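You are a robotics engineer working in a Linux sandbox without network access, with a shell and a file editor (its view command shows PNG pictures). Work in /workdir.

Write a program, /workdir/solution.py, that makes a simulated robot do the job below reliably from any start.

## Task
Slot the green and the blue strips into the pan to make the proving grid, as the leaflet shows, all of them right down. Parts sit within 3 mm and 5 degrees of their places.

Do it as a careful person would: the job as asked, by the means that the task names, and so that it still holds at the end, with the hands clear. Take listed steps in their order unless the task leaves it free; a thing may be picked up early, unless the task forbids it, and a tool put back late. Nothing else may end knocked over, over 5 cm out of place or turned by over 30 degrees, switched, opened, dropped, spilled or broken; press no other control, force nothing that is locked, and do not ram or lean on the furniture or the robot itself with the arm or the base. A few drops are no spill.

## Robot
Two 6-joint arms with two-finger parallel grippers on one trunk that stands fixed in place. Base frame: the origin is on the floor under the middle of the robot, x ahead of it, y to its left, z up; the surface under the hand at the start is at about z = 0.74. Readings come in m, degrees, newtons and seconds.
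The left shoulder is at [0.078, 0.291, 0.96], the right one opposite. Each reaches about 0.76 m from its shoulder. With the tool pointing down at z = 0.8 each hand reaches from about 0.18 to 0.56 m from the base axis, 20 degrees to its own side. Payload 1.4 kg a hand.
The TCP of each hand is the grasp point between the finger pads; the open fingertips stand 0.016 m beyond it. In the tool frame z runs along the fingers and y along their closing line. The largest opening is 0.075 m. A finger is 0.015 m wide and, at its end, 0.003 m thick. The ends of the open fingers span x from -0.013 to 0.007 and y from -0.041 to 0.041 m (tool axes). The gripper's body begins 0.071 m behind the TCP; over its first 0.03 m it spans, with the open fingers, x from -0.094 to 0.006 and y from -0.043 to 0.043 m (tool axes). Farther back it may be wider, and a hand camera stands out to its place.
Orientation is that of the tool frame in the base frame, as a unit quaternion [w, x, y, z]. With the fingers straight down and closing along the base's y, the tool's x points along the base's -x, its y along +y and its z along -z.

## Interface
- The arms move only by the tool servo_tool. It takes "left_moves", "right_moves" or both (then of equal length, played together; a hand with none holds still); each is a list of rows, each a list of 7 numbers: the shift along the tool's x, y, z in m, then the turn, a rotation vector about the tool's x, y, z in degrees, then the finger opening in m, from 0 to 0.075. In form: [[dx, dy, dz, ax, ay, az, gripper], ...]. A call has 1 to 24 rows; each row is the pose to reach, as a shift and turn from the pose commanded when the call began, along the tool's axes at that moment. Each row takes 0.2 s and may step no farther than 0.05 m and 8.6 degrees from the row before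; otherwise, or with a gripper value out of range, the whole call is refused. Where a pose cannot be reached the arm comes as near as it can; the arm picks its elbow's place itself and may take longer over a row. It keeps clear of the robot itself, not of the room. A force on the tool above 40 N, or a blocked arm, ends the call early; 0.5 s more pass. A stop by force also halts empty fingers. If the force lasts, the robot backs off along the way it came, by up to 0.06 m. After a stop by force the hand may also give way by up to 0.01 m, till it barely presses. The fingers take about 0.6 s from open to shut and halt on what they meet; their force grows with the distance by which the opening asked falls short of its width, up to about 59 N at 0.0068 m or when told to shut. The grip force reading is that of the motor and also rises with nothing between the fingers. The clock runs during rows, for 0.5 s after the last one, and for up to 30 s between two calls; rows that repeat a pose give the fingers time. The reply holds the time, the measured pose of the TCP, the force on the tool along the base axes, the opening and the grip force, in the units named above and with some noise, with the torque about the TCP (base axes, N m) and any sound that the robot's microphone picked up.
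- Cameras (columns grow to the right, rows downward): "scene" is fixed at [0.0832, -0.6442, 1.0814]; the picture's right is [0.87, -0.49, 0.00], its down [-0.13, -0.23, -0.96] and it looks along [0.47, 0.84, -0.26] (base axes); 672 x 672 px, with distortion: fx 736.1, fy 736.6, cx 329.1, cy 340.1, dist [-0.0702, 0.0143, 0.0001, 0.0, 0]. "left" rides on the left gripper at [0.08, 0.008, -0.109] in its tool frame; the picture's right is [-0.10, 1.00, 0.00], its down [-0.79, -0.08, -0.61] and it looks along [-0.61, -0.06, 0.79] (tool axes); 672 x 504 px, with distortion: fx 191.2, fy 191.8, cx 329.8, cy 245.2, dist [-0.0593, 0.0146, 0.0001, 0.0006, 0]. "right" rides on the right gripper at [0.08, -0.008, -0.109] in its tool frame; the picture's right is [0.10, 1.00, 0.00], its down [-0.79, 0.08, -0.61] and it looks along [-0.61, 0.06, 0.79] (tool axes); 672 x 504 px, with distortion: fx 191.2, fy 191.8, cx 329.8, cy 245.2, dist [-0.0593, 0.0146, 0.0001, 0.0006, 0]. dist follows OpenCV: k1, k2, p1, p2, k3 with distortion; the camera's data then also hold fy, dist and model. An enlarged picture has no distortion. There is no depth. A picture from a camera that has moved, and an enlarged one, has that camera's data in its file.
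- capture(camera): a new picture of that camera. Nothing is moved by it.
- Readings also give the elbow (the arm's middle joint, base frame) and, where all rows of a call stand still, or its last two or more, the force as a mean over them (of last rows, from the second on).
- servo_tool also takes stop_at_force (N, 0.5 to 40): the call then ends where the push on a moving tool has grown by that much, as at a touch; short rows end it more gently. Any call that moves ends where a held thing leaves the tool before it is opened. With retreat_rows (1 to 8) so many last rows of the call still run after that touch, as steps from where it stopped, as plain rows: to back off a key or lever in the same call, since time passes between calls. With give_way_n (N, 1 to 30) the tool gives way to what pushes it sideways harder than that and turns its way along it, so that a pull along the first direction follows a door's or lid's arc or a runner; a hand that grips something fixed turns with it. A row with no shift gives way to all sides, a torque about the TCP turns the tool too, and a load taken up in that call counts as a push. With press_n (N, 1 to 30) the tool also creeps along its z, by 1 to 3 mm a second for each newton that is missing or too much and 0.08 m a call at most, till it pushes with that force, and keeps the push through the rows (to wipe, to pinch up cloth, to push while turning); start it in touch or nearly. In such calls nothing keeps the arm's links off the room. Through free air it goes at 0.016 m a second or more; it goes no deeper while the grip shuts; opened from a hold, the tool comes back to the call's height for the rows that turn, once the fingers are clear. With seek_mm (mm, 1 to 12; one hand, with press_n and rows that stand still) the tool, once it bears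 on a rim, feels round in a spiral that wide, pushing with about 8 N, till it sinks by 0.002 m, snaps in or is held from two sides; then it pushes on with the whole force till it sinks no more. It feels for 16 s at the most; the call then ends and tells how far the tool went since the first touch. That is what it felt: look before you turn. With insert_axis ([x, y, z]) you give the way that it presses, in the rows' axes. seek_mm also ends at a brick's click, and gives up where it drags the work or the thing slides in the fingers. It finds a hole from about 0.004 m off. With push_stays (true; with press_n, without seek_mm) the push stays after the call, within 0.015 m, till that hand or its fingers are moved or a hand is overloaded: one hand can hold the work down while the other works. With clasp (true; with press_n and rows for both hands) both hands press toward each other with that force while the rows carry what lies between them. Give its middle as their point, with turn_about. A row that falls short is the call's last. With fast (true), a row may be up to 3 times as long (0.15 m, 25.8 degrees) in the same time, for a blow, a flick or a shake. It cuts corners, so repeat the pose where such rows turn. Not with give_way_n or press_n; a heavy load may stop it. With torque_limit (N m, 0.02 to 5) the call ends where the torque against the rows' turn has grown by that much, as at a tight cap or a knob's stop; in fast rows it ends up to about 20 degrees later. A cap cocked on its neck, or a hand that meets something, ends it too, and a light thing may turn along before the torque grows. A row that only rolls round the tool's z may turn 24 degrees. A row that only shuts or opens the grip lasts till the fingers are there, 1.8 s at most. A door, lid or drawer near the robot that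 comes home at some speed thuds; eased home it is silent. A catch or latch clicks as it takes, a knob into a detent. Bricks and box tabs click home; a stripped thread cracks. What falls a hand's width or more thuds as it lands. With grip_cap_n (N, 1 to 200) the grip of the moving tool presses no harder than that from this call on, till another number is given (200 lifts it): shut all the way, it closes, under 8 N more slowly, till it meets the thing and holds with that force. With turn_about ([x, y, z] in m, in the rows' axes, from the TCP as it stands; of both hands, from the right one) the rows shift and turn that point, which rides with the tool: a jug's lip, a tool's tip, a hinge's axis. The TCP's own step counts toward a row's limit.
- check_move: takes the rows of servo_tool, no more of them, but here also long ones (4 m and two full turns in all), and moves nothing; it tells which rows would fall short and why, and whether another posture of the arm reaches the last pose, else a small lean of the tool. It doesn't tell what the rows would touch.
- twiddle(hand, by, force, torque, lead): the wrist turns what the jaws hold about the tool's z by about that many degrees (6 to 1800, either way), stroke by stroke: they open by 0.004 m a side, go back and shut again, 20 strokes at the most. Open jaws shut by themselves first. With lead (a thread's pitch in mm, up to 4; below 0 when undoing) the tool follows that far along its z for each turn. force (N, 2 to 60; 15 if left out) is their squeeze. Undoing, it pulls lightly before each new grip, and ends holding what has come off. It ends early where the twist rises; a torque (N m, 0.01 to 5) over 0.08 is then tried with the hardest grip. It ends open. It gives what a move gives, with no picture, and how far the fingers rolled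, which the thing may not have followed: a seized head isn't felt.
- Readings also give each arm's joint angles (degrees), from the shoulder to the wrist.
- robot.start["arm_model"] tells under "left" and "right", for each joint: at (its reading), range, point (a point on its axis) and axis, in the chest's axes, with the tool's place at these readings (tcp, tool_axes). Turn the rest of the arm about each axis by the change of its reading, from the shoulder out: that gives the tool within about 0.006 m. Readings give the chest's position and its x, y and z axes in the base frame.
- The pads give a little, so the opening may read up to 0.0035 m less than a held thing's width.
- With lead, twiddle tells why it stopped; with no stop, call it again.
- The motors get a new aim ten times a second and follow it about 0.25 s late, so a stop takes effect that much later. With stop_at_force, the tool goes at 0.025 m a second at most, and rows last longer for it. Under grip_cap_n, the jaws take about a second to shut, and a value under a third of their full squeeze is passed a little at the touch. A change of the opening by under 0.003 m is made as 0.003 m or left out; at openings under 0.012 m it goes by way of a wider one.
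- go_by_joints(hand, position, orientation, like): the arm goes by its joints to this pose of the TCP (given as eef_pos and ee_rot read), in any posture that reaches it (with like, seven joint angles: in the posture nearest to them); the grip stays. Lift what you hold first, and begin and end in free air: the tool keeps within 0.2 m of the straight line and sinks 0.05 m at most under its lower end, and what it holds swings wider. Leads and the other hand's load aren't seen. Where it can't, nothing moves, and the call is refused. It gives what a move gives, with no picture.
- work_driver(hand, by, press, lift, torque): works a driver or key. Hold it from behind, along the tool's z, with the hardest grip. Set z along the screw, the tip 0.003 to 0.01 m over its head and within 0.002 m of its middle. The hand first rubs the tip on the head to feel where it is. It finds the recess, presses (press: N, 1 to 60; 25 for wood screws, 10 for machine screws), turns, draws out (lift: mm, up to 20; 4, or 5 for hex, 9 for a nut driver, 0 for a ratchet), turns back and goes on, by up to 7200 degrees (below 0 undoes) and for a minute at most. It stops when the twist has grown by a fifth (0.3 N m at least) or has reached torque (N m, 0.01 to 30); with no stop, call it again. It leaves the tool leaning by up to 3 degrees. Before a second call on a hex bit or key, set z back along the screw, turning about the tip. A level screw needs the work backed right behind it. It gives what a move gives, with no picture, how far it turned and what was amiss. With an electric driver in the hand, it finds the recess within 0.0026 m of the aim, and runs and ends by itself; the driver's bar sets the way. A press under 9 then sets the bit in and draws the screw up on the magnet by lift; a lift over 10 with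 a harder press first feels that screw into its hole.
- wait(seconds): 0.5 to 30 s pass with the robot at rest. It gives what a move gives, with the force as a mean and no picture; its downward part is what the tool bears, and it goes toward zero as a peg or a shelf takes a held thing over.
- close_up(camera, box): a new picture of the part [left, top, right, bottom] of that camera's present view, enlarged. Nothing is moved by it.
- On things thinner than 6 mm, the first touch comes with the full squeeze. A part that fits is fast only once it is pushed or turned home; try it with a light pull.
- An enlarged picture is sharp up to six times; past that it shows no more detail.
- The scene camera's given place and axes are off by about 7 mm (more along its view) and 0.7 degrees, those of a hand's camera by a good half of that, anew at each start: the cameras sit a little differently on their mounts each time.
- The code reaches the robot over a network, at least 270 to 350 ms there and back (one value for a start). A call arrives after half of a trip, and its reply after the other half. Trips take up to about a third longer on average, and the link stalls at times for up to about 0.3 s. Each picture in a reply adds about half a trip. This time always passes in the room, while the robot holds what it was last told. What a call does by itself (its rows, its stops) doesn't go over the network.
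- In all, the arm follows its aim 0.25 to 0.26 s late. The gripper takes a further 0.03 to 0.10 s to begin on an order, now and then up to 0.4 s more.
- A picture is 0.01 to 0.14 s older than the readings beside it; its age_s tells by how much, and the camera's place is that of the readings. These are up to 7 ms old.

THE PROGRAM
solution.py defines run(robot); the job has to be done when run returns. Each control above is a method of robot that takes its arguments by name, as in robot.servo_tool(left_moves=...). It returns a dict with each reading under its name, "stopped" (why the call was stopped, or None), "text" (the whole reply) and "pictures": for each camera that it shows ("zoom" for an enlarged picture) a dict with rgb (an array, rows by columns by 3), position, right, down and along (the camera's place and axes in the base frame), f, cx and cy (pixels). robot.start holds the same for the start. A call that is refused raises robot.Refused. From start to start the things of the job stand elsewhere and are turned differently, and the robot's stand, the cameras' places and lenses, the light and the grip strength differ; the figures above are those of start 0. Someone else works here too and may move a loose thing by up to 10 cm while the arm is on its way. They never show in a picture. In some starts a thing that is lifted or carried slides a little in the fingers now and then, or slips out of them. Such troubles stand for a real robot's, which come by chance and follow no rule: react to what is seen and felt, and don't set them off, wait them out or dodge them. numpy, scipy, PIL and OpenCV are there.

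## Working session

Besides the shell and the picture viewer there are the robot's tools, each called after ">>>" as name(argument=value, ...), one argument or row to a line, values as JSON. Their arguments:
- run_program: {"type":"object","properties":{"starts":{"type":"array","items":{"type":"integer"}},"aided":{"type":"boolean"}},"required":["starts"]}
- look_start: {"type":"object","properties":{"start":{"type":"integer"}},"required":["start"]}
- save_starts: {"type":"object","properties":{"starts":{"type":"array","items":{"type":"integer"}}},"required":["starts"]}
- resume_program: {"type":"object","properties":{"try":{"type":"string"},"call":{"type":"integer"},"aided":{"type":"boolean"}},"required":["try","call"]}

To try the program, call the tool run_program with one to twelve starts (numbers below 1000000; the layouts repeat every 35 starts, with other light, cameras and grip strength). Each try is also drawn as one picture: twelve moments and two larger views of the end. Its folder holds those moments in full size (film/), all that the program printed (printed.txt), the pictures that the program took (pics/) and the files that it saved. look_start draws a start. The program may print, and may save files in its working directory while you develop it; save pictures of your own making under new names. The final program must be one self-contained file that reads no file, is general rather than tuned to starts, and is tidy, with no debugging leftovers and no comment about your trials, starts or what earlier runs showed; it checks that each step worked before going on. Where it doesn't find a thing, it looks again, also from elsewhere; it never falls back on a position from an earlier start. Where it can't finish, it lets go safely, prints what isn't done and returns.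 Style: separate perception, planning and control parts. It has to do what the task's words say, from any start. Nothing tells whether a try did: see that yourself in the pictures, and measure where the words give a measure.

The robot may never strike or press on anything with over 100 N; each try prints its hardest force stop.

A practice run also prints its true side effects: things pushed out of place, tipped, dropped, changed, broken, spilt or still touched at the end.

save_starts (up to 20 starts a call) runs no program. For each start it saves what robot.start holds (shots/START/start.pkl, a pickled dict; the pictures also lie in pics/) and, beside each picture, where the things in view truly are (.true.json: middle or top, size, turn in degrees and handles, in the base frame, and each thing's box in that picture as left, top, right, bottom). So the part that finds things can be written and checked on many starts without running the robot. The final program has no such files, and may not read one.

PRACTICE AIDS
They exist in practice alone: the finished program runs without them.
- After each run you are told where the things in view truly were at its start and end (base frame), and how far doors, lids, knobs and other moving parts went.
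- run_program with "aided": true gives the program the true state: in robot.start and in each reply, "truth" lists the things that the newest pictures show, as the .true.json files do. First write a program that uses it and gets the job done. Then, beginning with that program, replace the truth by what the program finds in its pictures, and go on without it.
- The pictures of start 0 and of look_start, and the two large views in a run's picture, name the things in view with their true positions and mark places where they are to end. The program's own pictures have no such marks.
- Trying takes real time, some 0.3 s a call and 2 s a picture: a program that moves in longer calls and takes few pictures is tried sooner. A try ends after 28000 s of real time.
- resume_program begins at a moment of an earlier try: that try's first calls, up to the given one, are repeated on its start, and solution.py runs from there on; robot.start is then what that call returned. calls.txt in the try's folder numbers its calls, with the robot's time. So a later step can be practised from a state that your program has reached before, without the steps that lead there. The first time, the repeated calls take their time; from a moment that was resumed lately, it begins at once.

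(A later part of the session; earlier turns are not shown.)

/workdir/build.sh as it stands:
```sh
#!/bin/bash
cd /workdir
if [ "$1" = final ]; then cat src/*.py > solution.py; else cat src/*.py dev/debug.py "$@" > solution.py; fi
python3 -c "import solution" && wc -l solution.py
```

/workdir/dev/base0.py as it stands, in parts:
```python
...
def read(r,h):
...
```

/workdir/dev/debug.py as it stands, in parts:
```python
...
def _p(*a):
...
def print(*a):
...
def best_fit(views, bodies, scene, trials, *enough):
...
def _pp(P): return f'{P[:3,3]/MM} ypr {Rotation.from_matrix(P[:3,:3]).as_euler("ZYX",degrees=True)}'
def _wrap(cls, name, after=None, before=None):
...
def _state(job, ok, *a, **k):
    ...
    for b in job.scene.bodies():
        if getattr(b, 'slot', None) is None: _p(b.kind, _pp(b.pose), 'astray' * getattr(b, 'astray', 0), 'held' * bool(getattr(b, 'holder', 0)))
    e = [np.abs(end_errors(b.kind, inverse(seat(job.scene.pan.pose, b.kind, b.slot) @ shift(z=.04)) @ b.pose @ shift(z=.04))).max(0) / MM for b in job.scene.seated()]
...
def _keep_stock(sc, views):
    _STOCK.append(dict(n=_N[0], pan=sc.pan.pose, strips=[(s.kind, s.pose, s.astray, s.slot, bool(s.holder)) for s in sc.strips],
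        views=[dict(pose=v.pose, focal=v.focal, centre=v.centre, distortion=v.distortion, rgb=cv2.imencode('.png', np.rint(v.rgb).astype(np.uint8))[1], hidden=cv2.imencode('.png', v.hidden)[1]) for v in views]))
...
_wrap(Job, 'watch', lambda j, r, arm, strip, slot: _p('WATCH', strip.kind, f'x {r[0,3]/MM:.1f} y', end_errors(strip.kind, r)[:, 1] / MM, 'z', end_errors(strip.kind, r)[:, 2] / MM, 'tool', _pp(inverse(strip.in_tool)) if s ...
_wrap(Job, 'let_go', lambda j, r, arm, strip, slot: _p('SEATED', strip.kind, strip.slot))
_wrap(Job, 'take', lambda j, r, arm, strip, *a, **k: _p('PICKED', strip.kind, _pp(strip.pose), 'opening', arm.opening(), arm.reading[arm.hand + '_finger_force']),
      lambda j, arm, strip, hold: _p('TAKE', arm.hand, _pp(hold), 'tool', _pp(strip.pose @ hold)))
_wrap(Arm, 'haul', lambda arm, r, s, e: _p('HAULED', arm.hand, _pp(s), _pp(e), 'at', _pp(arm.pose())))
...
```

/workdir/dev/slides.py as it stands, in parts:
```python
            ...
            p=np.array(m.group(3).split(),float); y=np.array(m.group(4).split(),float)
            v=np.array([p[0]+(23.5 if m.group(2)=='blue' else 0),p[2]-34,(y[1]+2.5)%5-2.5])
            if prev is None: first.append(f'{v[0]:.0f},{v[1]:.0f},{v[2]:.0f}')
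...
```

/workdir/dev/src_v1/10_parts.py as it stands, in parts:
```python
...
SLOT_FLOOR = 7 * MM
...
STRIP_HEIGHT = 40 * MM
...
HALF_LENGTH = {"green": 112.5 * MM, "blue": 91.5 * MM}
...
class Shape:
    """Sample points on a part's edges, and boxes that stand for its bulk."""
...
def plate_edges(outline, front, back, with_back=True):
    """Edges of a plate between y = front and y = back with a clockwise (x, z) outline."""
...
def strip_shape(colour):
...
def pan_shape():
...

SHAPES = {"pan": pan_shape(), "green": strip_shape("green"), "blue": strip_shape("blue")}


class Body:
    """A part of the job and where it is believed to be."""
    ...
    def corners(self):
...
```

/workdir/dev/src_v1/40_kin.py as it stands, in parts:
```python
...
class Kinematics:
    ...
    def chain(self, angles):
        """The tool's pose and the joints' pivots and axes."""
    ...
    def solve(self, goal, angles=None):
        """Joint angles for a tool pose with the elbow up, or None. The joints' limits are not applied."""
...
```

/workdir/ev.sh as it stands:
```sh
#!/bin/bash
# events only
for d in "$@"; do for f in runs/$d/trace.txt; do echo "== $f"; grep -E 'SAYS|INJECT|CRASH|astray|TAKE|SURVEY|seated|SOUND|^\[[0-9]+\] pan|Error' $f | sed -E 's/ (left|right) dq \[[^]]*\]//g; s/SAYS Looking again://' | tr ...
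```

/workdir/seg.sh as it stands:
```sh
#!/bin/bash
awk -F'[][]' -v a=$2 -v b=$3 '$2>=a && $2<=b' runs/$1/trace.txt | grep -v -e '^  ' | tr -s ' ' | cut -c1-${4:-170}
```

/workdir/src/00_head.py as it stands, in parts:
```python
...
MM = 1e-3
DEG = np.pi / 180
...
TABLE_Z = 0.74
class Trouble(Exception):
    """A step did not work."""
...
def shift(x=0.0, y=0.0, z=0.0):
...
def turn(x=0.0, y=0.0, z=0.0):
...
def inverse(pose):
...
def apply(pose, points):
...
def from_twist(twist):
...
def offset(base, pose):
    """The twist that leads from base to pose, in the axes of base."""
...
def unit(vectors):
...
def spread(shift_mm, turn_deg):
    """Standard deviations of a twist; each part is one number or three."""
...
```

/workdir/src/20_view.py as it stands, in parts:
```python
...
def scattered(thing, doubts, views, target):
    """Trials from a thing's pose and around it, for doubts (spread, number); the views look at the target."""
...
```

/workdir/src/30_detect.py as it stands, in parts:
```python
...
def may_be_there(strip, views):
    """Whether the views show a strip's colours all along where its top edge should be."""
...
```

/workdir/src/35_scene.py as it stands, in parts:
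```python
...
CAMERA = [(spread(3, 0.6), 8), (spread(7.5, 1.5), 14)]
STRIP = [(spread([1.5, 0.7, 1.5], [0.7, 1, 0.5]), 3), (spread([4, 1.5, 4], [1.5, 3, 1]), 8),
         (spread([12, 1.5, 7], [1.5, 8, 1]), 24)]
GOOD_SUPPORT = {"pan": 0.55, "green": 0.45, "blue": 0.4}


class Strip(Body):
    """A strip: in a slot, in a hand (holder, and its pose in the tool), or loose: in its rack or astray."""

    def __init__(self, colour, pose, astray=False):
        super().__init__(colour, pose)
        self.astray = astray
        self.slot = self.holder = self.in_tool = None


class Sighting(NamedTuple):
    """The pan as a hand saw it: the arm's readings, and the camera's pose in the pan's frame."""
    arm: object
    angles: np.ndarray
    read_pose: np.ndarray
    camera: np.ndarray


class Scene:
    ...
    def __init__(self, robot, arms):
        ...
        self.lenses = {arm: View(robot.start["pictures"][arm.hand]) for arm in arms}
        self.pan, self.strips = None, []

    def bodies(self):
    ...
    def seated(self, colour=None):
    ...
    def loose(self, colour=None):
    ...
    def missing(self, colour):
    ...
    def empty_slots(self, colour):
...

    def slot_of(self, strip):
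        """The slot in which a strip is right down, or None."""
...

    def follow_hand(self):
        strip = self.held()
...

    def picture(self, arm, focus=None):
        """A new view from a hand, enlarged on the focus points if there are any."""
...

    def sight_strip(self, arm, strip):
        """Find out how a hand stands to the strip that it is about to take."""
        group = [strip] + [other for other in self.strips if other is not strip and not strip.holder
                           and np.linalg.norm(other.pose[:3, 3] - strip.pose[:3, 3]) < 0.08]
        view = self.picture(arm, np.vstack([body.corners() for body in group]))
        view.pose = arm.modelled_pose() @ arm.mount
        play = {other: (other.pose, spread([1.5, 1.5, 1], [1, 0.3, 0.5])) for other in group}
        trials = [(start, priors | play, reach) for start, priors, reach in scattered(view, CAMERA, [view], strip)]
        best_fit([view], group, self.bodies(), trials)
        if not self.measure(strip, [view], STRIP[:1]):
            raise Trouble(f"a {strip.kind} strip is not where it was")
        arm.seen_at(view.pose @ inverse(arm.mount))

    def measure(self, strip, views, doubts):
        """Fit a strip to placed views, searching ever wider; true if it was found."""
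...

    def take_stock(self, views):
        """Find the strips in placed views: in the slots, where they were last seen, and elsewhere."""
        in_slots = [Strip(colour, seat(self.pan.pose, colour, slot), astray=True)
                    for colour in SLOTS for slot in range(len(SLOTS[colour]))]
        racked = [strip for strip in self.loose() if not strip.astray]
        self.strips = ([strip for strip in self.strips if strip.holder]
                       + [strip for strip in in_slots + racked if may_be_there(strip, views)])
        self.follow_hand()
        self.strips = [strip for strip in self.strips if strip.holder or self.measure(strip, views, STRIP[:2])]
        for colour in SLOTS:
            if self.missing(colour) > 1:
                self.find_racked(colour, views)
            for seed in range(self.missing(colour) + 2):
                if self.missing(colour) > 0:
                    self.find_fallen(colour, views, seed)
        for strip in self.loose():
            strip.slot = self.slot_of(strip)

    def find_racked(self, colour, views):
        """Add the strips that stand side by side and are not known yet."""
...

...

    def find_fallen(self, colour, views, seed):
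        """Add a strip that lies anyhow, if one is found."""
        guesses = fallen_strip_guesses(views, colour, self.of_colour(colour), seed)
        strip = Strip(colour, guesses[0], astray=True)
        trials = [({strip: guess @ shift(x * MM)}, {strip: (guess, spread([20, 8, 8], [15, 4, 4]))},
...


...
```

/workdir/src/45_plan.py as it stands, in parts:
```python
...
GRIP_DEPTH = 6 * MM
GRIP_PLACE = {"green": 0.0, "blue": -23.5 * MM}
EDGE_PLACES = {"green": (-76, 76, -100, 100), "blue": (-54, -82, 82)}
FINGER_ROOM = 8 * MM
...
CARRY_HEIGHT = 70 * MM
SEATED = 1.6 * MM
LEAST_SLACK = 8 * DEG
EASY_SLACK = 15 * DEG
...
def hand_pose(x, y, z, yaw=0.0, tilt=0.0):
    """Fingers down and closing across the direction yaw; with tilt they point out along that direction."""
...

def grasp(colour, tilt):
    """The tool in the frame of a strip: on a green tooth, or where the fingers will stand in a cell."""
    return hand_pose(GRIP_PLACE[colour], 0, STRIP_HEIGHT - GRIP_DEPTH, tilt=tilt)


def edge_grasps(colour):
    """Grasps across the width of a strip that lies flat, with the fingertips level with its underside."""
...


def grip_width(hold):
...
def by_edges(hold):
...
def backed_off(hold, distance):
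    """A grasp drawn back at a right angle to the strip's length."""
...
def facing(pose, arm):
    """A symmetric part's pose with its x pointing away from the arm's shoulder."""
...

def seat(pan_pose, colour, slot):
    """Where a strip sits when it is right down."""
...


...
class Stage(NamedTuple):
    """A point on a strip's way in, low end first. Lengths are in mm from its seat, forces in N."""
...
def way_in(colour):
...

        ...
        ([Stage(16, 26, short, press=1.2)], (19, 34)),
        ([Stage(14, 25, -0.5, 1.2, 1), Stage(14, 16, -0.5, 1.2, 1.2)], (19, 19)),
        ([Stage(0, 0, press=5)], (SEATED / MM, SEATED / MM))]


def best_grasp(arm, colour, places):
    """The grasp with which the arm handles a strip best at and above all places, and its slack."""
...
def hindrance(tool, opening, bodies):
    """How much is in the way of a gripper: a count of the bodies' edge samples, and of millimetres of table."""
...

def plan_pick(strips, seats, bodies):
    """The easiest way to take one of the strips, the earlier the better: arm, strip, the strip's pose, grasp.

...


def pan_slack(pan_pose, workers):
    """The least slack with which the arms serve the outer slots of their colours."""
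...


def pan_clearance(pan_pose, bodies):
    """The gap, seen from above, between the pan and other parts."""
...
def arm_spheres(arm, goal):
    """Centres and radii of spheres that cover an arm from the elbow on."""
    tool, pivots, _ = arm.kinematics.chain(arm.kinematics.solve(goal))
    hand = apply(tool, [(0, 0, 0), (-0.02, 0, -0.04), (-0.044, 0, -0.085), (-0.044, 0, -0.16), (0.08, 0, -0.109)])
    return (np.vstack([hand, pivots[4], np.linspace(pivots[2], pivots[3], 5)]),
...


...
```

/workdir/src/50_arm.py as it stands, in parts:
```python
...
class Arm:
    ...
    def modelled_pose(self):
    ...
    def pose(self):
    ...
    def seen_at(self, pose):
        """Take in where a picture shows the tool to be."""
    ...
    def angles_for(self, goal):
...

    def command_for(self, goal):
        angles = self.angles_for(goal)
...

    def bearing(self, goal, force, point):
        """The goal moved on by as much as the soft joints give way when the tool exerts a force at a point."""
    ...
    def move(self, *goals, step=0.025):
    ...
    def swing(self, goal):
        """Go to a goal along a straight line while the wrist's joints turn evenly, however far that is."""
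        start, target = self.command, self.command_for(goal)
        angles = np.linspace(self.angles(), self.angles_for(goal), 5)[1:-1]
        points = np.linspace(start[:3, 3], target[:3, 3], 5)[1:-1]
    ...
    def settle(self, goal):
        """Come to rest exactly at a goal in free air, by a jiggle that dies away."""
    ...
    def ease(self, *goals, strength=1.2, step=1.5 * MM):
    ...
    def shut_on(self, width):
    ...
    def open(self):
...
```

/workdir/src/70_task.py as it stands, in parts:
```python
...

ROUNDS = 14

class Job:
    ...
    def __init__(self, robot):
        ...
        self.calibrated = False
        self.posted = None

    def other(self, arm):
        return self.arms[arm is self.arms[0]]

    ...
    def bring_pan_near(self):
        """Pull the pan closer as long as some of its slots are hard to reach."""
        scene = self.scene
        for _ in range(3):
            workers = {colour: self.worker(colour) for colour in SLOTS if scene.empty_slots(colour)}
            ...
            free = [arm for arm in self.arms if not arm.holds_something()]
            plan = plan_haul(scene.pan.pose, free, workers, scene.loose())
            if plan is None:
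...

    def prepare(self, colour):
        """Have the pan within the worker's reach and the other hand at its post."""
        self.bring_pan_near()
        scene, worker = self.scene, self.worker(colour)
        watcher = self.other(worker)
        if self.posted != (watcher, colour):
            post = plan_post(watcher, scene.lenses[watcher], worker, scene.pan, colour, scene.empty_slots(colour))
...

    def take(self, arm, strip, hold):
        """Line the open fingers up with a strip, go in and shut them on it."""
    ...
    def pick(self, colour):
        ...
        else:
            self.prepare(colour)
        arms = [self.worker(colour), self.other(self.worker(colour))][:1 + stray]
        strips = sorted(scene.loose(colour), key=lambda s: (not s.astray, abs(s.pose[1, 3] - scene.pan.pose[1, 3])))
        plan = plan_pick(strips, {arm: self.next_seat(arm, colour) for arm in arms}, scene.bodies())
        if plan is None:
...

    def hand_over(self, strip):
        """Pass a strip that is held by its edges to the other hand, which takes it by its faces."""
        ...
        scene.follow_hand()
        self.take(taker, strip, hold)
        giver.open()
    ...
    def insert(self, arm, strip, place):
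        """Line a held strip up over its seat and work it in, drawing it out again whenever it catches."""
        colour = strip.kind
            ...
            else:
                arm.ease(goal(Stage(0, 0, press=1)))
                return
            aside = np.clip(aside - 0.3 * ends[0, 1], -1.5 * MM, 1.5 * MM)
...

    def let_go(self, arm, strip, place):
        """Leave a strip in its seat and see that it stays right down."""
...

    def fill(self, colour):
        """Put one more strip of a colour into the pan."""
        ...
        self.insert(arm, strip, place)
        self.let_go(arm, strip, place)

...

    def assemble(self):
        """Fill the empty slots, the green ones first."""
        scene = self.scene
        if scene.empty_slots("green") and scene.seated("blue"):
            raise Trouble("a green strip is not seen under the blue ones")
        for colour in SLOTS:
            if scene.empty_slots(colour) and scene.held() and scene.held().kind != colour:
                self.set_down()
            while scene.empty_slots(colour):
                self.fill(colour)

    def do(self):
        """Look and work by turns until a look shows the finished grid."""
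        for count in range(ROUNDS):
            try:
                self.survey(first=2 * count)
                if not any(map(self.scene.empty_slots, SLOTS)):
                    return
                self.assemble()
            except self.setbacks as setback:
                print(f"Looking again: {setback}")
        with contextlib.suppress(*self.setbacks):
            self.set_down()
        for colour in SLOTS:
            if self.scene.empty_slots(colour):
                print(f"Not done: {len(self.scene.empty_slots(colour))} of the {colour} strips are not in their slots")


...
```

View /workdir/view/a.png

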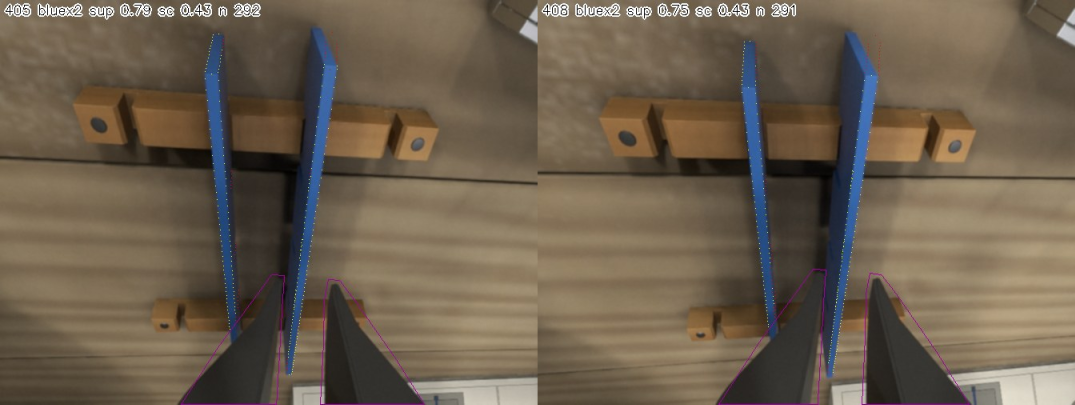

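```bash
cd /workdir && cat > dev/ed.py <<'E'
def sub(p, old, new):
    p='/workdir/'+p; s=open(p).read(); assert s.count(old)==1,(p,old,s.count(old)); open(p,'w').write(s.replace(old,new))
def between(p, a, b, new):
    p='/workdir/'+p; s=open(p).read(); i=s.index(a); j=s.index(b,i+1) if b else len(s); open(p,'w').write(s[:i]+new+s[j:])
E
cd dev && python3 - <<'E'
from ed import *
sub('src/10_parts.py','''SHAPES = {"pan": pan_shape(), "green": strip_shape("green"), "blue": strip_shape("blue")}
''','''def rack_shape(colour):
    """The pieces of the rack's two bars that hold one strip, in the frame of that strip."""
    edges, boxes = [], []
    for side in (-1, 1):
        left, right = side * (HALF_LENGTH[colour] - 30 * MM) + np.array([-8, 8]) * MM
        low, high, reach = np.array([-4, 14, 18]) * MM
        edges += plate_edges([(left, high), (right, high), (right, low), (left, low)], -reach, reach)
        boxes.append([(left, -reach, low), (right, reach, high)])
    return Shape(edges, boxes)


SHAPES = {"pan": pan_shape(), "green": strip_shape("green"), "blue": strip_shape("blue"),
          "green rack": rack_shape("green"), "blue rack": rack_shape("blue")}
''')
between('src/35_scene.py','class Strip(','class Sighting','''class Strip(Body):
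    """A strip: in a slot, in a hand (holder, and its pose in the tool), or loose."""

    def __init__(self, colour, pose):
        super().__init__(colour, pose)
        self.slot = self.holder = self.in_tool = None

    def is_at(self, pose, tolerance_mm):
        """Whether both ends of the top edge are within a tolerance (along, across, up) of where a pose has them."""
        ends = [(side * HALF_LENGTH[self.kind], 0, STRIP_HEIGHT) for side in (-1, 1)]
        seen = apply(inverse(pose) @ self.pose, ends)
        return any(np.all(np.abs(seen[::order] - ends) / MM < tolerance_mm) for order in (1, -1))


''')
sub('src/35_scene.py','self.pan, self.strips = None, []','self.pan, self.strips, self.racks = None, [], []')
between('src/35_scene.py','    def slot_of(','    def follow_hand','''    def slot_of(self, strip, tolerance_mm=RIGHT_DOWN):
        return next((slot for slot in range(len(SLOTS[strip.kind]))
                     if strip.is_at(seat(self.pan.pose, strip.kind, slot), tolerance_mm)), None)

    def in_rack(self, strip):
        return any(strip.is_at(rack.pose, (8, 6, 4)) for rack in self.racks)

''')
sub('src/35_scene.py','GOOD_SUPPORT = {','RIGHT_DOWN = (3, 2.8, 2.2)\nPARTLY_DOWN = (6, 4, 21)\nGOOD_SUPPORT = {')
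between('src/35_scene.py','    def sight_strip(','    def measure','''    def sight_strip(self, arm, strip):
        """Find out how a hand stands to the strip that it is about to take, with the parts around it as landmarks."""
        near = [strip] if strip.holder else [body for body in self.bodies() if np.linalg.norm(
            body.pose[:3, 3] - strip.pose[:3, 3]) < (0.25 if body is self.pan else 0.12)]
        view = self.picture(arm, np.vstack([body.corners() for body in near]))
        view.pose, known = arm.modelled_pose() @ arm.mount, strip.pose
        best_fit([view], near, self.bodies(), scattered(view, CAMERA, [view], strip), 0.8)
        if not (self.measure(strip, [view], STRIP[:1]) and strip.is_at(known, 4)):
            raise Trouble(f"a {strip.kind} strip is not where it was")
        strip.pose = known
        arm.seen_at(view.pose @ inverse(arm.mount))

''')
between('src/35_scene.py','    def take_stock(','    def find_racked','''    def take_stock(self, views):
        """Find the strips in placed views: in the slots, where they stood in the racks, and elsewhere."""
        in_slots = [Strip(colour, seat(self.pan.pose, colour, slot))
                    for colour in SLOTS for slot in range(len(SLOTS[colour]))]
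        self.strips = ([strip for strip in self.strips if strip.holder or self.in_rack(strip)]
                       + [strip for strip in in_slots if may_be_there(strip, views)])
        self.follow_hand()
        self.strips = [strip for strip in self.strips if strip.holder or self.measure(strip, views, STRIP[:2])]
        for colour in SLOTS:
            if self.missing(colour) > 1:
                self.find_racked(colour, views)
            for seed in range(self.missing(colour) + 2):
                if self.missing(colour) > 0:
                    self.find_fallen(colour, views, seed)
        for strip in self.loose():
            strip.slot = self.slot_of(strip)
        self.racks = self.racks or [Body(f"{strip.kind} rack", strip.pose) for strip in self.loose()]

''')
sub('src/35_scene.py','Strip(colour, guesses[0], astray=True)','Strip(colour, guesses[0])')

sub('src/45_plan.py','GRIP_PLACE = {"green": 0.0, "blue": -23.5 * MM}','GRIP_CELL = {"green": 0.0, "blue": -21 * MM}')
sub('src/45_plan.py','{"green": (-76, 76, -100, 100), "blue": (-54, -82, 82)}','{"green": (-55, -76, 76, -102, 102), "blue": (-32, -54, -82, 82)}')
sub('src/45_plan.py','SEATED = 1.6 * MM\n','')
between('src/45_plan.py','def grasp(colour','def edge_grasps','''def grasp(colour, tilt):
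    """The tool in the frame of a strip, placed so that the fingers will stand in the middle of a cell."""
    return hand_pose(GRIP_CELL[colour] + (15 * np.sin(tilt) - 8) * MM, 0, STRIP_HEIGHT - GRIP_DEPTH, tilt=tilt)


''')
sub('src/45_plan.py','''def seat(''','''def righted(pose):
    """A strip's pose without a slight lean, which the closing fingers will take out."""
    lean = np.arctan2(pose[2, 1], pose[2, 2])
    grip_line = shift(z=STRIP_HEIGHT - 2 * GRIP_DEPTH)
    return pose @ grip_line @ turn(x=-lean) @ inverse(grip_line) if abs(lean) < 15 * DEG else pose


def seat(''')
sub('src/45_plan.py''','''(19, 19)),
        ([Stage(0, 0, press=5)], (SEATED / MM, SEATED / MM))]''','(19, 19))]')
between('src/45_plan.py','def plan_pick(','def pan_slack','''def grasp_cost(arm, place, hold, obstacles, failures):
    """How awkward a grasp is; failures are the tool poses of grasps that came to nothing."""
    tool = place @ hold
    lean = np.arccos(np.clip(-tool[2, 2], -1, 1))
    slack = arm.slack(tool, place @ backed_off(hold, CARRY_HEIGHT)) if lean < 65 * DEG else -np.pi
    if slack < -5 * DEG:
        return np.inf
    repeats = sum(np.all(np.abs(offset(failure, tool)) < spread(12, 20)) for failure in failures)
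    return (np.log1p(hindrance(tool, grip_width(hold) + 2 * FINGER_ROOM, obstacles)) + lean + 1.5 * repeats
            + 4 * max(EASY_SLACK - slack, 0) + 4 * abs(hold[0, 3]))


def plan_pick(strips, seats, obstacles, failures):
    """The easiest way to take one of the strips, the earlier the better: arm, strip, the strip's pose, grasp.

    seats maps the arms that may be used to where each would put the strip; the first should end up with it.
    """
    best = np.inf, None
    for rank, strip in enumerate(strips):
        if best[0] < 1.5 * rank:
            break
        others = [body for body in obstacles if body is not strip]
        for (second, arm), flip in itertools.product(enumerate(seats), (0, np.pi)):
            place = righted(strip.pose) @ turn(z=flip)
            for hold in [best_grasp(arm, strip.kind, [place, seats[arm]])[0]] + edge_grasps(strip.kind):
                cost = grasp_cost(arm, place, hold, others, failures) + 1.5 * rank + 0.3 * (second != by_edges(hold))
                if cost < best[0]:
                    best = cost, (arm, strip, place, hold)
    return best[1]


''')
sub('src/45_plan.py','''    """Centres and radii of spheres that cover an arm from the elbow on."""
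    tool, pivots, _ = arm.kinematics.chain(arm.kinematics.solve(goal))
''','''    """Centres and radii of spheres that cover an arm from the elbow on."""
    tool, pivots, _ = arm.kinematics.chain(arm.reach(goal))
''')
between('src/50_arm.py','    def command_for(','    def bearing','''    def reach(self, goal):
        angles = self.angles_for(goal)
        if angles is None:
            raise Trouble(f"the {self.hand} hand cannot reach {goal[:3, 3].round(3)}")
        return angles

    def command_for(self, goal):
        return self.kinematics.pose(self.reach(goal))

''')
sub('src/50_arm.py','np.linspace(self.angles(), self.angles_for(goal), 5)','np.linspace(self.angles(), self.reach(goal), 5)')

sub('src/70_task.py','''        self.posted = None

    def other''','''        self.posted = None
        self.failed_grasps, self.pressed_again = [], set()

    def other''')
sub('src/70_task.py','workers, scene.loose())','workers, scene.loose() + scene.racks)')
between('src/70_task.py','    def take(self','    def hand_over','''    def take(self, arm, strip, place, hold):
        """Line the open fingers up with a strip that is at a place, go in and shut them on it."""
        tool, near, ready, above = (place @ backed_off(hold, distance) for distance in (0, 0.03, 0.04, CARRY_HEIGHT))
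        self.failed_grasps.append(tool)
        arm.grip = grip_width(hold) + 2 * FINGER_ROOM
        arm.swing(shift(z=max(TABLE_Z + 0.1 - above[2, 3], 0)) @ above)
        for _ in range(3):
            arm.settle(ready)
            self.scene.sight_strip(arm, strip)
            if np.abs(offset(ready, arm.pose())[:3]).max() < 6 * MM:
                break
        push = unit((tool - near)[:3, 3]) * (3 if by_edges(hold) else 1.2)
        arm.ease(near, arm.bearing(tool, push, tool[:3, 3]), step=4 * MM)
        if not arm.shut_on(grip_width(hold)):
            arm.open()
            arm.move(above)
            raise Trouble(f"the {arm.hand} hand did not get hold of a {strip.kind} strip")
        self.failed_grasps.pop()
        strip.holder, strip.in_tool = arm, inverse(hold @ from_twist(offset(tool, arm.pose()) * [1, 0, 1, 0, 1, 0]))

    def pick(self, colour):
        """Lift a loose strip: one that has fallen first, else the one next to the pan."""
        scene = self.scene
        fallen = not all(map(scene.in_rack, scene.loose(colour)))
        if fallen:
            self.park(*self.arms)
        else:
            self.prepare(colour)
        worker = self.worker(colour)
        seats = {arm: self.next_seat(arm, colour) for arm in ([worker, self.other(worker)] if fallen else [worker])}
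        strips = sorted(scene.loose(colour), key=lambda s: (scene.in_rack(s), abs((s.pose - scene.pan.pose)[1, 3])))
        on_pan = [strip for strip in strips if pan_clearance(scene.pan.pose, [strip]) < -5 * MM]
        plan = plan_pick(on_pan or strips, seats, scene.bodies() + scene.racks, self.failed_grasps)
        if plan is None:
            raise Trouble(f"no {colour} strip is within sight and reach")
        self.take(*plan)
        arm, strip, place, hold = plan
        drawn = place @ backed_off(hold, 0.02)
        arm.ease(drawn, strength=0.7, step=4 * MM)
        lowest = apply(drawn @ strip.in_tool, strip.shape.corners)[:, 2].min()
        arm.move(shift(z=max(TABLE_Z + CARRY_HEIGHT + SLOT_FLOOR - lowest, 0)) @ drawn, step=0.015)

''')
sub('src/70_task.py','self.take(taker, strip, hold)','self.take(taker, strip, strip.pose, hold)')
sub('src/70_task.py','''                arm.ease(goal(Stage(0, 0, press=1)))
''','')
sub('src/70_task.py','"""Line a held strip up over its seat and work it in, drawing it out again whenever it catches."""','"""Line a held strip up over its seat and work both ends into their slots, starting anew if it catches."""')
between('src/70_task.py','    def let_go(','    def fill','''    def press_home(self, arm, strip, place):
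        """Push a strip down in its slots, let go and see that it stays right down."""
        arm.ease(*(arm.bearing(place @ inverse(strip.in_tool), (0, 0, -force), place[:3, 3]) for force in (4, 1)))
        tool = arm.pose()
        arm.open()
        strip.holder, strip.pose = None, tool @ strip.in_tool
        arm.move(shift(z=CARRY_HEIGHT) @ tool, step=0.01)
        self.watch(arm, strip, place)
        strip.slot = self.scene.slot_of(strip)
        if strip.slot is None:
            raise Trouble(f"the {strip.kind} strip is not right down")

    def press_again(self):
        """Push down a strip that stands high in its slots, once for each slot; true if there was one."""
        for strip in self.scene.loose("green") + self.scene.loose("blue"):
            colour, slot = strip.kind, self.scene.slot_of(strip, PARTLY_DOWN)
            if slot is not None and (colour, slot) not in self.pressed_again:
                self.pressed_again.add((colour, slot))
                self.set_down()
                arm = self.worker(colour)
                self.post_watcher(arm, colour)
                place = facing(seat(self.scene.pan.pose, colour, slot), arm)
                self.take(arm, strip, facing(righted(strip.pose), arm), best_grasp(arm, colour, [place])[0])
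                self.press_home(arm, strip, place)
                return True
        return False

''')
sub('src/70_task.py','self.let_go(arm','self.press_home(arm')
sub('src/70_task.py','''    def prepare(self, colour):
        """Have the pan within the worker's reach and the other hand at its post."""
        self.bring_pan_near()
        scene, worker = self.scene, self.worker(colour)
        watcher = self.other(worker)
''','''    def post_watcher(self, worker, colour):
        """Have the other hand where it can watch the worker put in strips of a colour."""
        scene, watcher = self.scene, self.other(worker)
''')
sub('src/70_task.py','''        else:
            self.prepare(colour)
        worker = self.worker(colour)
''','''        else:
            self.bring_pan_near()
            self.post_watcher(worker, colour)
''')
sub('src/70_task.py','''        scene = self.scene
        fallen =''','''        scene, worker = self.scene, self.worker(colour)
        fallen =''')
sub('src/70_task.py','''        self.prepare(colour)
        arm, place = strip.holder, self.next_seat(strip.holder, colour)
''','''        self.bring_pan_near()
        arm, place = strip.holder, self.next_seat(strip.holder, colour)
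        self.post_watcher(arm, colour)
''')
between('src/70_task.py','    def assemble(','        with contextlib.suppress(*self.setbacks)','''    def assemble(self):
        """Fill the empty slots, the green ones first. Returns early when a new look is called for."""
        scene, held = self.scene, self.scene.held()
        if self.press_again():
            return
        if held and (held.setbacks > 1 or held.kind == "blue" and scene.empty_slots("green")):
            self.set_down()
            return
        if scene.empty_slots("green") and scene.seated("blue"):
            raise Trouble("a green strip is not seen under the blue ones")
        for colour in SLOTS:
            while scene.empty_slots(colour):
                self.fill(colour)

    def do(self):
        """Look and work by turns until a look shows the finished grid."""
        for count in range(ROUNDS):
            try:
                self.survey(first=2 * count)
                if not any(map(self.scene.empty_slots, SLOTS)):
                    return
                self.assemble()
            except self.setbacks as setback:
                print(f"Looking again: {setback}")
                if self.scene.held():
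                    self.scene.held().setbacks += 1
''')
sub('src/35_scene.py','''        self.slot = self.holder = self.in_tool = None
''','''        self.slot = self.holder = self.in_tool = None
        self.setbacks = 0
''')
sub('src/70_task.py','ROUNDS = 14','ROUNDS = 16')
sub('dev/debug.py',"'astray' * getattr(b, 'astray', 0)","'astray' * (b.kind != 'pan' and not job.scene.in_rack(b))")
sub('dev/debug.py',"_wrap(Job, 'let_go'","_wrap(Job, 'set_down', before=lambda j: _p('TAKE: set_down', bool(j.scene.held())))\n_wrap(Job, 'press_home'")
sub('dev/debug.py',"lambda j, arm, strip, hold: _p('TAKE', arm.hand, _pp(hold), 'tool', _pp(strip.pose @ hold)))","lambda j, arm, strip, place, hold: _p('take' if j.scene.in_rack(strip) else 'TAKE', arm.hand, _pp(hold), 'tool', _pp(place @ hold)))")
sub('dev/slides.py',"p[0]+(23.5 if m.group(2)=='blue' else 0)","p[0]+(21 if m.group(2)=='blue' else 0)+8-15*np.sin(np.radians(y[1]))")
E
cd .. && sed -i "s/|SURVEY|seated|SOUND|^\\\\\[\[0-9\]+\\\\\] pan|/|SURVEY [0-689]|SOUND|/" ev.sh && cat ev.sh | tail -1 | cut -c1-170; ./build.sh dev/drop.py
```

```text
for d in "$@"; do for f in runs/$d/trace.txt; do echo "== $f"; grep -E 'SAYS|INJECT|CRASH|astray|TAKE|SURVEY [0-689]|SOUND|Error' $f | sed -E 's/ (left|right) dq \[[^]]*\
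1693 solution.py
```

>>> run_program(
  starts=[0,2,3,4,5,6],
  aided=true,
)

```text
start 0: the program ran to its end; ended at 208 s after 73 calls; force stops 0; side effects: none; picture: runs/019_start0/film.png
truly, at the start (base frame, m): slotted pan middle [0.436, 0.055, 0.754], turned -9.0 degrees; long green strip middle [0.49, 0.21, 0.764], turned 0.0 degrees; long green strip middle [0.49, 0.246, 0.764], turned 0.0 degrees; long green strip middle [0.49, 0.282, 0.764], turned 0.0 degrees; short blue strip middle [0.49, -0.11, 0.764], turned 0.0 degrees; short blue strip middle [0.49, -0.146, 0.764], turned 0.0 degrees; short blue strip middle [0.49, -0.182, 0.764], turned 0.0 degrees; short blue strip middle [0.49, -0.218, 0.764], turned 0.0 degrees; small crock middle [0.535, -0.42, 0.812], turned 180.0 degrees; red knob middle [0.51, 0.425, 0.755], turned -90.0 degrees
truly, at the end (base frame, m): slotted pan middle [0.436, 0.055, 0.754], turned -9.0 degrees; long green strip middle [0.487, 0.201, 0.778], turned 0.0 degrees; long green strip middle [0.49, 0.246, 0.764], turned 0.0 degrees; long green strip middle [0.49, 0.282, 0.764], turned 0.0 degrees; short blue strip middle [0.49, -0.11, 0.764], turned 0.0 degrees; short blue strip middle [0.49, -0.146, 0.764], turned 0.0 degrees; short blue strip middle [0.49, -0.182, 0.764], turned 0.0 degrees; short blue strip middle [0.49, -0.218, 0.764], turned 0.0 degrees; small crock middle [0.535, -0.42, 0.812], turned 180.0 degrees; red knob middle [0.51, 0.425, 0.755], turned -90.0 degrees; brass screw cap middle [0.455, 0.495, 0.747], turned -90.0 degrees; plunger middle [0.565, 0.495, 0.794], turned -90.0 degrees; press stand middle [0.515, 0.62, 0.781], turned -90.0 degrees
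[47] injected drop; AttributeError: 'Strip' object has no attribute 'astray'

start 2: the program ran to its end; ended at 347 s after 136 calls; force stops 0; side effects: none; picture: runs/019_start2/film.png
truly, at the start (base frame, m): slotted pan middle [0.374, 0.05, 0.754], turned 167.0 degrees; long green strip middle [0.49, 0.21, 0.764], turned 0.0 degrees; long green strip middle [0.49, 0.246, 0.764], turned 0.0 degrees; long green strip middle [0.49, 0.282, 0.764], turned 0.0 degrees; short blue strip middle [0.49, -0.11, 0.764], turned 0.0 degrees; short blue strip middle [0.49, -0.146, 0.764], turned 0.0 degrees; short blue strip middle [0.49, -0.182, 0.764], turned 0.0 degrees; short blue strip middle [0.49, -0.218, 0.764], turned 0.0 degrees; brass screw cap middle [0.455, 0.495, 0.747], turned -90.0 degrees; small crock middle [0.535, -0.42, 0.812], turned 180.0 degrees; red knob middle [0.51, 0.425, 0.755], turned -90.0 degrees; press stand middle [0.515, 0.62, 0.781], turned -90.0 degrees; plunger middle [0.565, 0.495, 0.794], turned -90.0 degrees; brass noodle die middle [0.455, 0.745, 0.745], turned -90.0 degrees
truly, at the end (base frame, m): slotted pan middle [0.374, 0.05, 0.754], turned 167.0 degrees; long green strip middle [0.383, 0.092, 0.767], turned -13.0 degrees; long green strip middle [0.373, 0.05, 0.767], turned -13.0 degrees; long green strip middle [0.434, 0.162, 0.742], turned -15.0 degrees; short blue strip middle [0.49, -0.11, 0.764], turned 0.0 degrees; short blue strip middle [0.49, -0.146, 0.764], turned 0.0 degrees; short blue strip middle [0.49, -0.182, 0.764], turned 0.0 degrees; short blue strip middle [0.49, -0.218, 0.764], turned 0.0 degrees; small crock middle [0.535, -0.42, 0.812], turned 180.0 degrees; red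 knob middle [0.51, 0.425, 0.755], turned -90.0 degrees; brass screw cap middle [0.455, 0.495, 0.747], turned -90.0 degrees; plunger middle [0.565, 0.495, 0.794], turned -90.0 degrees; press stand middle [0.515, 0.62, 0.781], turned -90.0 degrees
[110] injected drop; AttributeError: 'Strip' object has no attribute 'astray'

start 3: the program ran to its end; ended at 206 s after 79 calls; force stops 0; side effects: none; picture: runs/019_start3/film.png
truly, at the start (base frame, m): slotted pan middle [0.577, 0.057, 0.754], turned -100.0 degrees; long green strip middle [0.54, 0.21, 0.764], turned 0.0 degrees; long green strip middle [0.54, 0.246, 0.764], turned 0.0 degrees; long green strip middle [0.54, 0.282, 0.764], turned 0.0 degrees; short blue strip middle [0.54, -0.11, 0.764], turned 0.0 degrees; short blue strip middle [0.54, -0.146, 0.764], turned 0.0 degrees; short blue strip middle [0.54, -0.182, 0.764], turned 0.0 degrees; short blue strip middle [0.54, -0.218, 0.764], turned 0.0 degrees; brass screw cap middle [0.505, 0.495, 0.747], turned -90.0 degrees; small crock middle [0.585, -0.42, 0.812], turned 180.0 degrees; red knob middle [0.56, 0.425, 0.755], turned -90.0 degrees; press stand middle [0.565, 0.62, 0.781], turned -90.0 degrees; plunger middle [0.615, 0.495, 0.794], turned -90.0 degrees; brass noodle die middle [0.505, 0.745, 0.745], turned -90.0 degrees
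truly, at the end (base frame, m): slotted pan middle [0.557, 0.061, 0.754], turned -100.0 degrees; long green strip middle [0.54, 0.21, 0.764], turned 0.0 degrees; long green strip middle [0.54, 0.246, 0.764], turned 0.0 degrees; long green strip middle [0.54, 0.282, 0.764], turned 0.0 degrees; short blue strip middle [0.54, -0.11, 0.764], turned 0.0 degrees; short blue strip middle [0.54, -0.146, 0.764], turned 0.0 degrees; short blue strip middle [0.54, -0.182, 0.764], turned 0.0 degrees; short blue strip middle [0.54, -0.218, 0.764], turned 0.0 degrees; small crock middle [0.585, -0.42, 0.812], turned 180.0 degrees; red knob middle [0.56, 0.425, 0.755], turned -90.0 degrees; brass screw cap middle [0.505, 0.495, 0.747], turned -90.0 degrees; plunger middle [0.615, 0.495, 0.794], turned -90.0 degrees; press stand middle [0.565, 0.62, 0.781], turned -90.0 degrees
AttributeError: 'Strip' object has no attribute 'astray'

start 4: the program ran to its end; ended at 214 s after 89 calls; force stops 0; side effects: none; picture: runs/019_start4/film.png
truly, at the start (base frame, m): slotted pan middle [0.495, 0.065, 0.754], turned -179.0 degrees; long green strip middle [0.49, 0.21, 0.764], turned 0.0 degrees; long green strip middle [0.49, 0.246, 0.764], turned 0.0 degrees; long green strip middle [0.49, 0.282, 0.764], turned 0.0 degrees; short blue strip middle [0.49, -0.11, 0.764], turned 0.0 degrees; short blue strip middle [0.49, -0.146, 0.764], turned 0.0 degrees; short blue strip middle [0.49, -0.182, 0.764], turned 0.0 degrees; short blue strip middle [0.49, -0.218, 0.764], turned 0.0 degrees; small crock middle [0.535, -0.42, 0.812], turned -180.0 degrees; brass screw cap middle [0.455, 0.495, 0.747], turned -90.0 degrees; red knob middle [0.51, 0.425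, 0.755], turned -90.0 degrees; press stand middle [0.515, 0.62, 0.781], turned -90.0 degrees; plunger middle [0.565, 0.495, 0.794], turned -90.0 degrees; brass noodle die middle [0.455, 0.745, 0.745], turned -90.0 degrees
truly, at the end (base frame, m): slotted pan middle [0.392, 0.065, 0.754], turned -179.0 degrees; long green strip middle [0.49, 0.21, 0.764], turned 0.0 degrees; long green strip middle [0.49, 0.246, 0.764], turned 0.0 degrees; long green strip middle [0.49, 0.282, 0.764], turned 0.0 degrees; short blue strip middle [0.49, -0.11, 0.764], turned 0.0 degrees; short blue strip middle [0.49, -0.146, 0.764], turned 0.0 degrees; short blue strip middle [0.49, -0.182, 0.764], turned 0.0 degrees; short blue strip middle [0.49, -0.218, 0.764], turned 0.0 degrees; small crock middle [0.535, -0.42, 0.812], turned -180.0 degrees; red knob middle [0.51, 0.425, 0.755], turned -90.0 degrees; brass screw cap middle [0.455, 0.495, 0.747], turned -90.0 degrees; plunger middle [0.565, 0.495, 0.794], turned -90.0 degrees; press stand middle [0.515, 0.62, 0.781], turned -90.0 degrees
AttributeError: 'Strip' object has no attribute 'astray'

start 5: the program ran to its end; ended at 212 s after 73 calls; force stops 0; side effects: none; picture: runs/019_start5/film.png
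truly, at the start (base frame, m): slotted pan middle [0.437, 0.065, 0.754], turned 169.0 degrees; long green strip middle [0.49, 0.21, 0.764], turned 0.0 degrees; long green strip middle [0.49, 0.246, 0.764], turned 0.0 degrees; long green strip middle [0.49, 0.282, 0.764], turned 0.0 degrees; short blue strip middle [0.49, -0.11, 0.764], turned 0.0 degrees; short blue strip middle [0.49, -0.146, 0.764], turned 0.0 degrees; short blue strip middle [0.49, -0.182, 0.764], turned 0.0 degrees; short blue strip middle [0.49, -0.218, 0.764], turned 0.0 degrees; small crock middle [0.535, -0.42, 0.812], turned 180.0 degrees; brass screw cap middle [0.455, 0.495, 0.747], turned -90.0 degrees; red knob middle [0.51, 0.425, 0.755], turned -90.0 degrees; press stand middle [0.515, 0.62, 0.781], turned -90.0 degrees; plunger middle [0.565, 0.495, 0.794], turned -90.0 degrees; brass noodle die middle [0.455, 0.745, 0.745], turned -90.0 degrees
truly, at the end (base frame, m): slotted pan middle [0.437, 0.065, 0.754], turned 169.0 degrees; long green strip middle [0.473, 0.168, 0.758], turned -9.0 degrees; long green strip middle [0.49, 0.246, 0.764], turned 0.0 degrees; long green strip middle [0.49, 0.282, 0.764], turned 0.0 degrees; short blue strip middle [0.49, -0.11, 0.764], turned 0.0 degrees; short blue strip middle [0.49, -0.146, 0.764], turned 0.0 degrees; short blue strip middle [0.49, -0.182, 0.764], turned 0.0 degrees; short blue strip middle [0.49, -0.218, 0.764], turned 0.0 degrees; small crock middle [0.535, -0.42, 0.812], turned 180.0 degrees; red knob middle [0.51, 0.425, 0.755], turned -90.0 degrees; brass screw cap middle [0.455, 0.495, 0.747], turned -90.0 degrees; plunger middle [0.565, 0.495, 0.794], turned -90.0 degrees; press stand middle [0.515, 0.62, 0.781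], turned -90.0 degrees
[47] injected drop; AttributeError: 'Strip' object has no attribute 'astray'

start 6: the program ran to its end; ended at 216 s after 94 calls; force stops 0; side effects: none; picture: runs/019_start6/film.png
truly, at the start (base frame, m): slotted pan middle [0.496, 0.051, 0.754], turned -81.0 degrees; long green strip middle [0.49, 0.21, 0.764], turned 0.0 degrees; long green strip middle [0.49, 0.246, 0.764], turned 0.0 degrees; long green strip middle [0.49, 0.282, 0.764], turned 0.0 degrees; short blue strip middle [0.49, -0.11, 0.764], turned 0.0 degrees; short blue strip middle [0.49, -0.146, 0.764], turned 0.0 degrees; short blue strip middle [0.49, -0.182, 0.764], turned 0.0 degrees; short blue strip middle [0.49, -0.218, 0.764], turned 0.0 degrees; small crock middle [0.535, -0.42, 0.812], turned 180.0 degrees; red knob middle [0.51, 0.425, 0.755], turned -90.0 degrees; brass screw cap middle [0.455, 0.495, 0.747], turned -90.0 degrees; plunger middle [0.565, 0.495, 0.794], turned -90.0 degrees
truly, at the end (base frame, m): slotted pan middle [0.359, 0.027, 0.754], turned -80.0 degrees; long green strip middle [0.49, 0.21, 0.764], turned 0.0 degrees; long green strip middle [0.49, 0.246, 0.764], turned 0.0 degrees; long green strip middle [0.49, 0.282, 0.764], turned 0.0 degrees; short blue strip middle [0.49, -0.11, 0.764], turned 0.0 degrees; short blue strip middle [0.49, -0.146, 0.764], turned 0.0 degrees; short blue strip middle [0.49, -0.182, 0.764], turned 0.0 degrees; short blue strip middle [0.49, -0.218, 0.764], turned 0.0 degrees; small crock middle [0.535, -0.42, 0.812], turned 180.0 degrees; red knob middle [0.51, 0.425, 0.755], turned -90.0 degrees; brass screw cap middle [0.455, 0.495, 0.747], turned -90.0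 degrees; plunger middle [0.565, 0.495, 0.794], turned -90.0 degrees; press stand middle [0.515, 0.62, 0.781], turned -90.0 degrees
AttributeError: 'Strip' object has no attribute 'astray'
```

```bash
cd /workdir && sed -i 's/s.pose, s.astray, s.slot/s.pose, not sc.in_rack(s), s.slot/' dev/debug.py && grep -n astray src/*.py; ./build.sh dev/drop.py; ./seg.sh 019_start3 32 62 200 | grep -v -e f=191 -e FIND_PAN -e green -e blue
```

```text
src/45_plan.py:190:            astray = np.hypot(track[-1][0, 3] - NEAREST_PAN, track[-1][1, 3])
src/45_plan.py:191:            options.append((slack - 0.2 * astray - 0.15 * length - 0.02 * abs(veer), hook, way * (length + 10 * MM), opening))
1693 solution.py
[32] SURVEY 7 left dq [-1. 0.6 0.4 3.9 0.1 -2.8] right dq [-0.5 -0. 0.7 1.5 -3.8 0.9]
[32] pan [562.4 67. 740. ] ypr [81. 0. -0.] 
[37] fit View panx1 sup 0.89 sc 0.58 n 761 moved [ 4.4 -4.6 -3.4 0.5 0.7 -0.2] f=436 0.4s
[37] fit residue left [ 6.1 6.7 0.9 -0.5 0.5 -0.6]
[40] fit View panx1 sup 0.90 sc 0.59 n 737 moved [-0.6 -0.9 0.1 -0.2 -0. 0. ] f=394 0.0s
[40] fit residue left [ 6.4 6.1 1.2 -0.4 0.3 -0.6]
[52] HAULED left [495.3 77.6 768. ] ypr [ 171. 8. -180.] [465.6 82.3 768. ] ypr [ 171. 0. -180.] at [465.8 82.7 771.1] ypr [ 171.4 -0.1 -179.7]
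```

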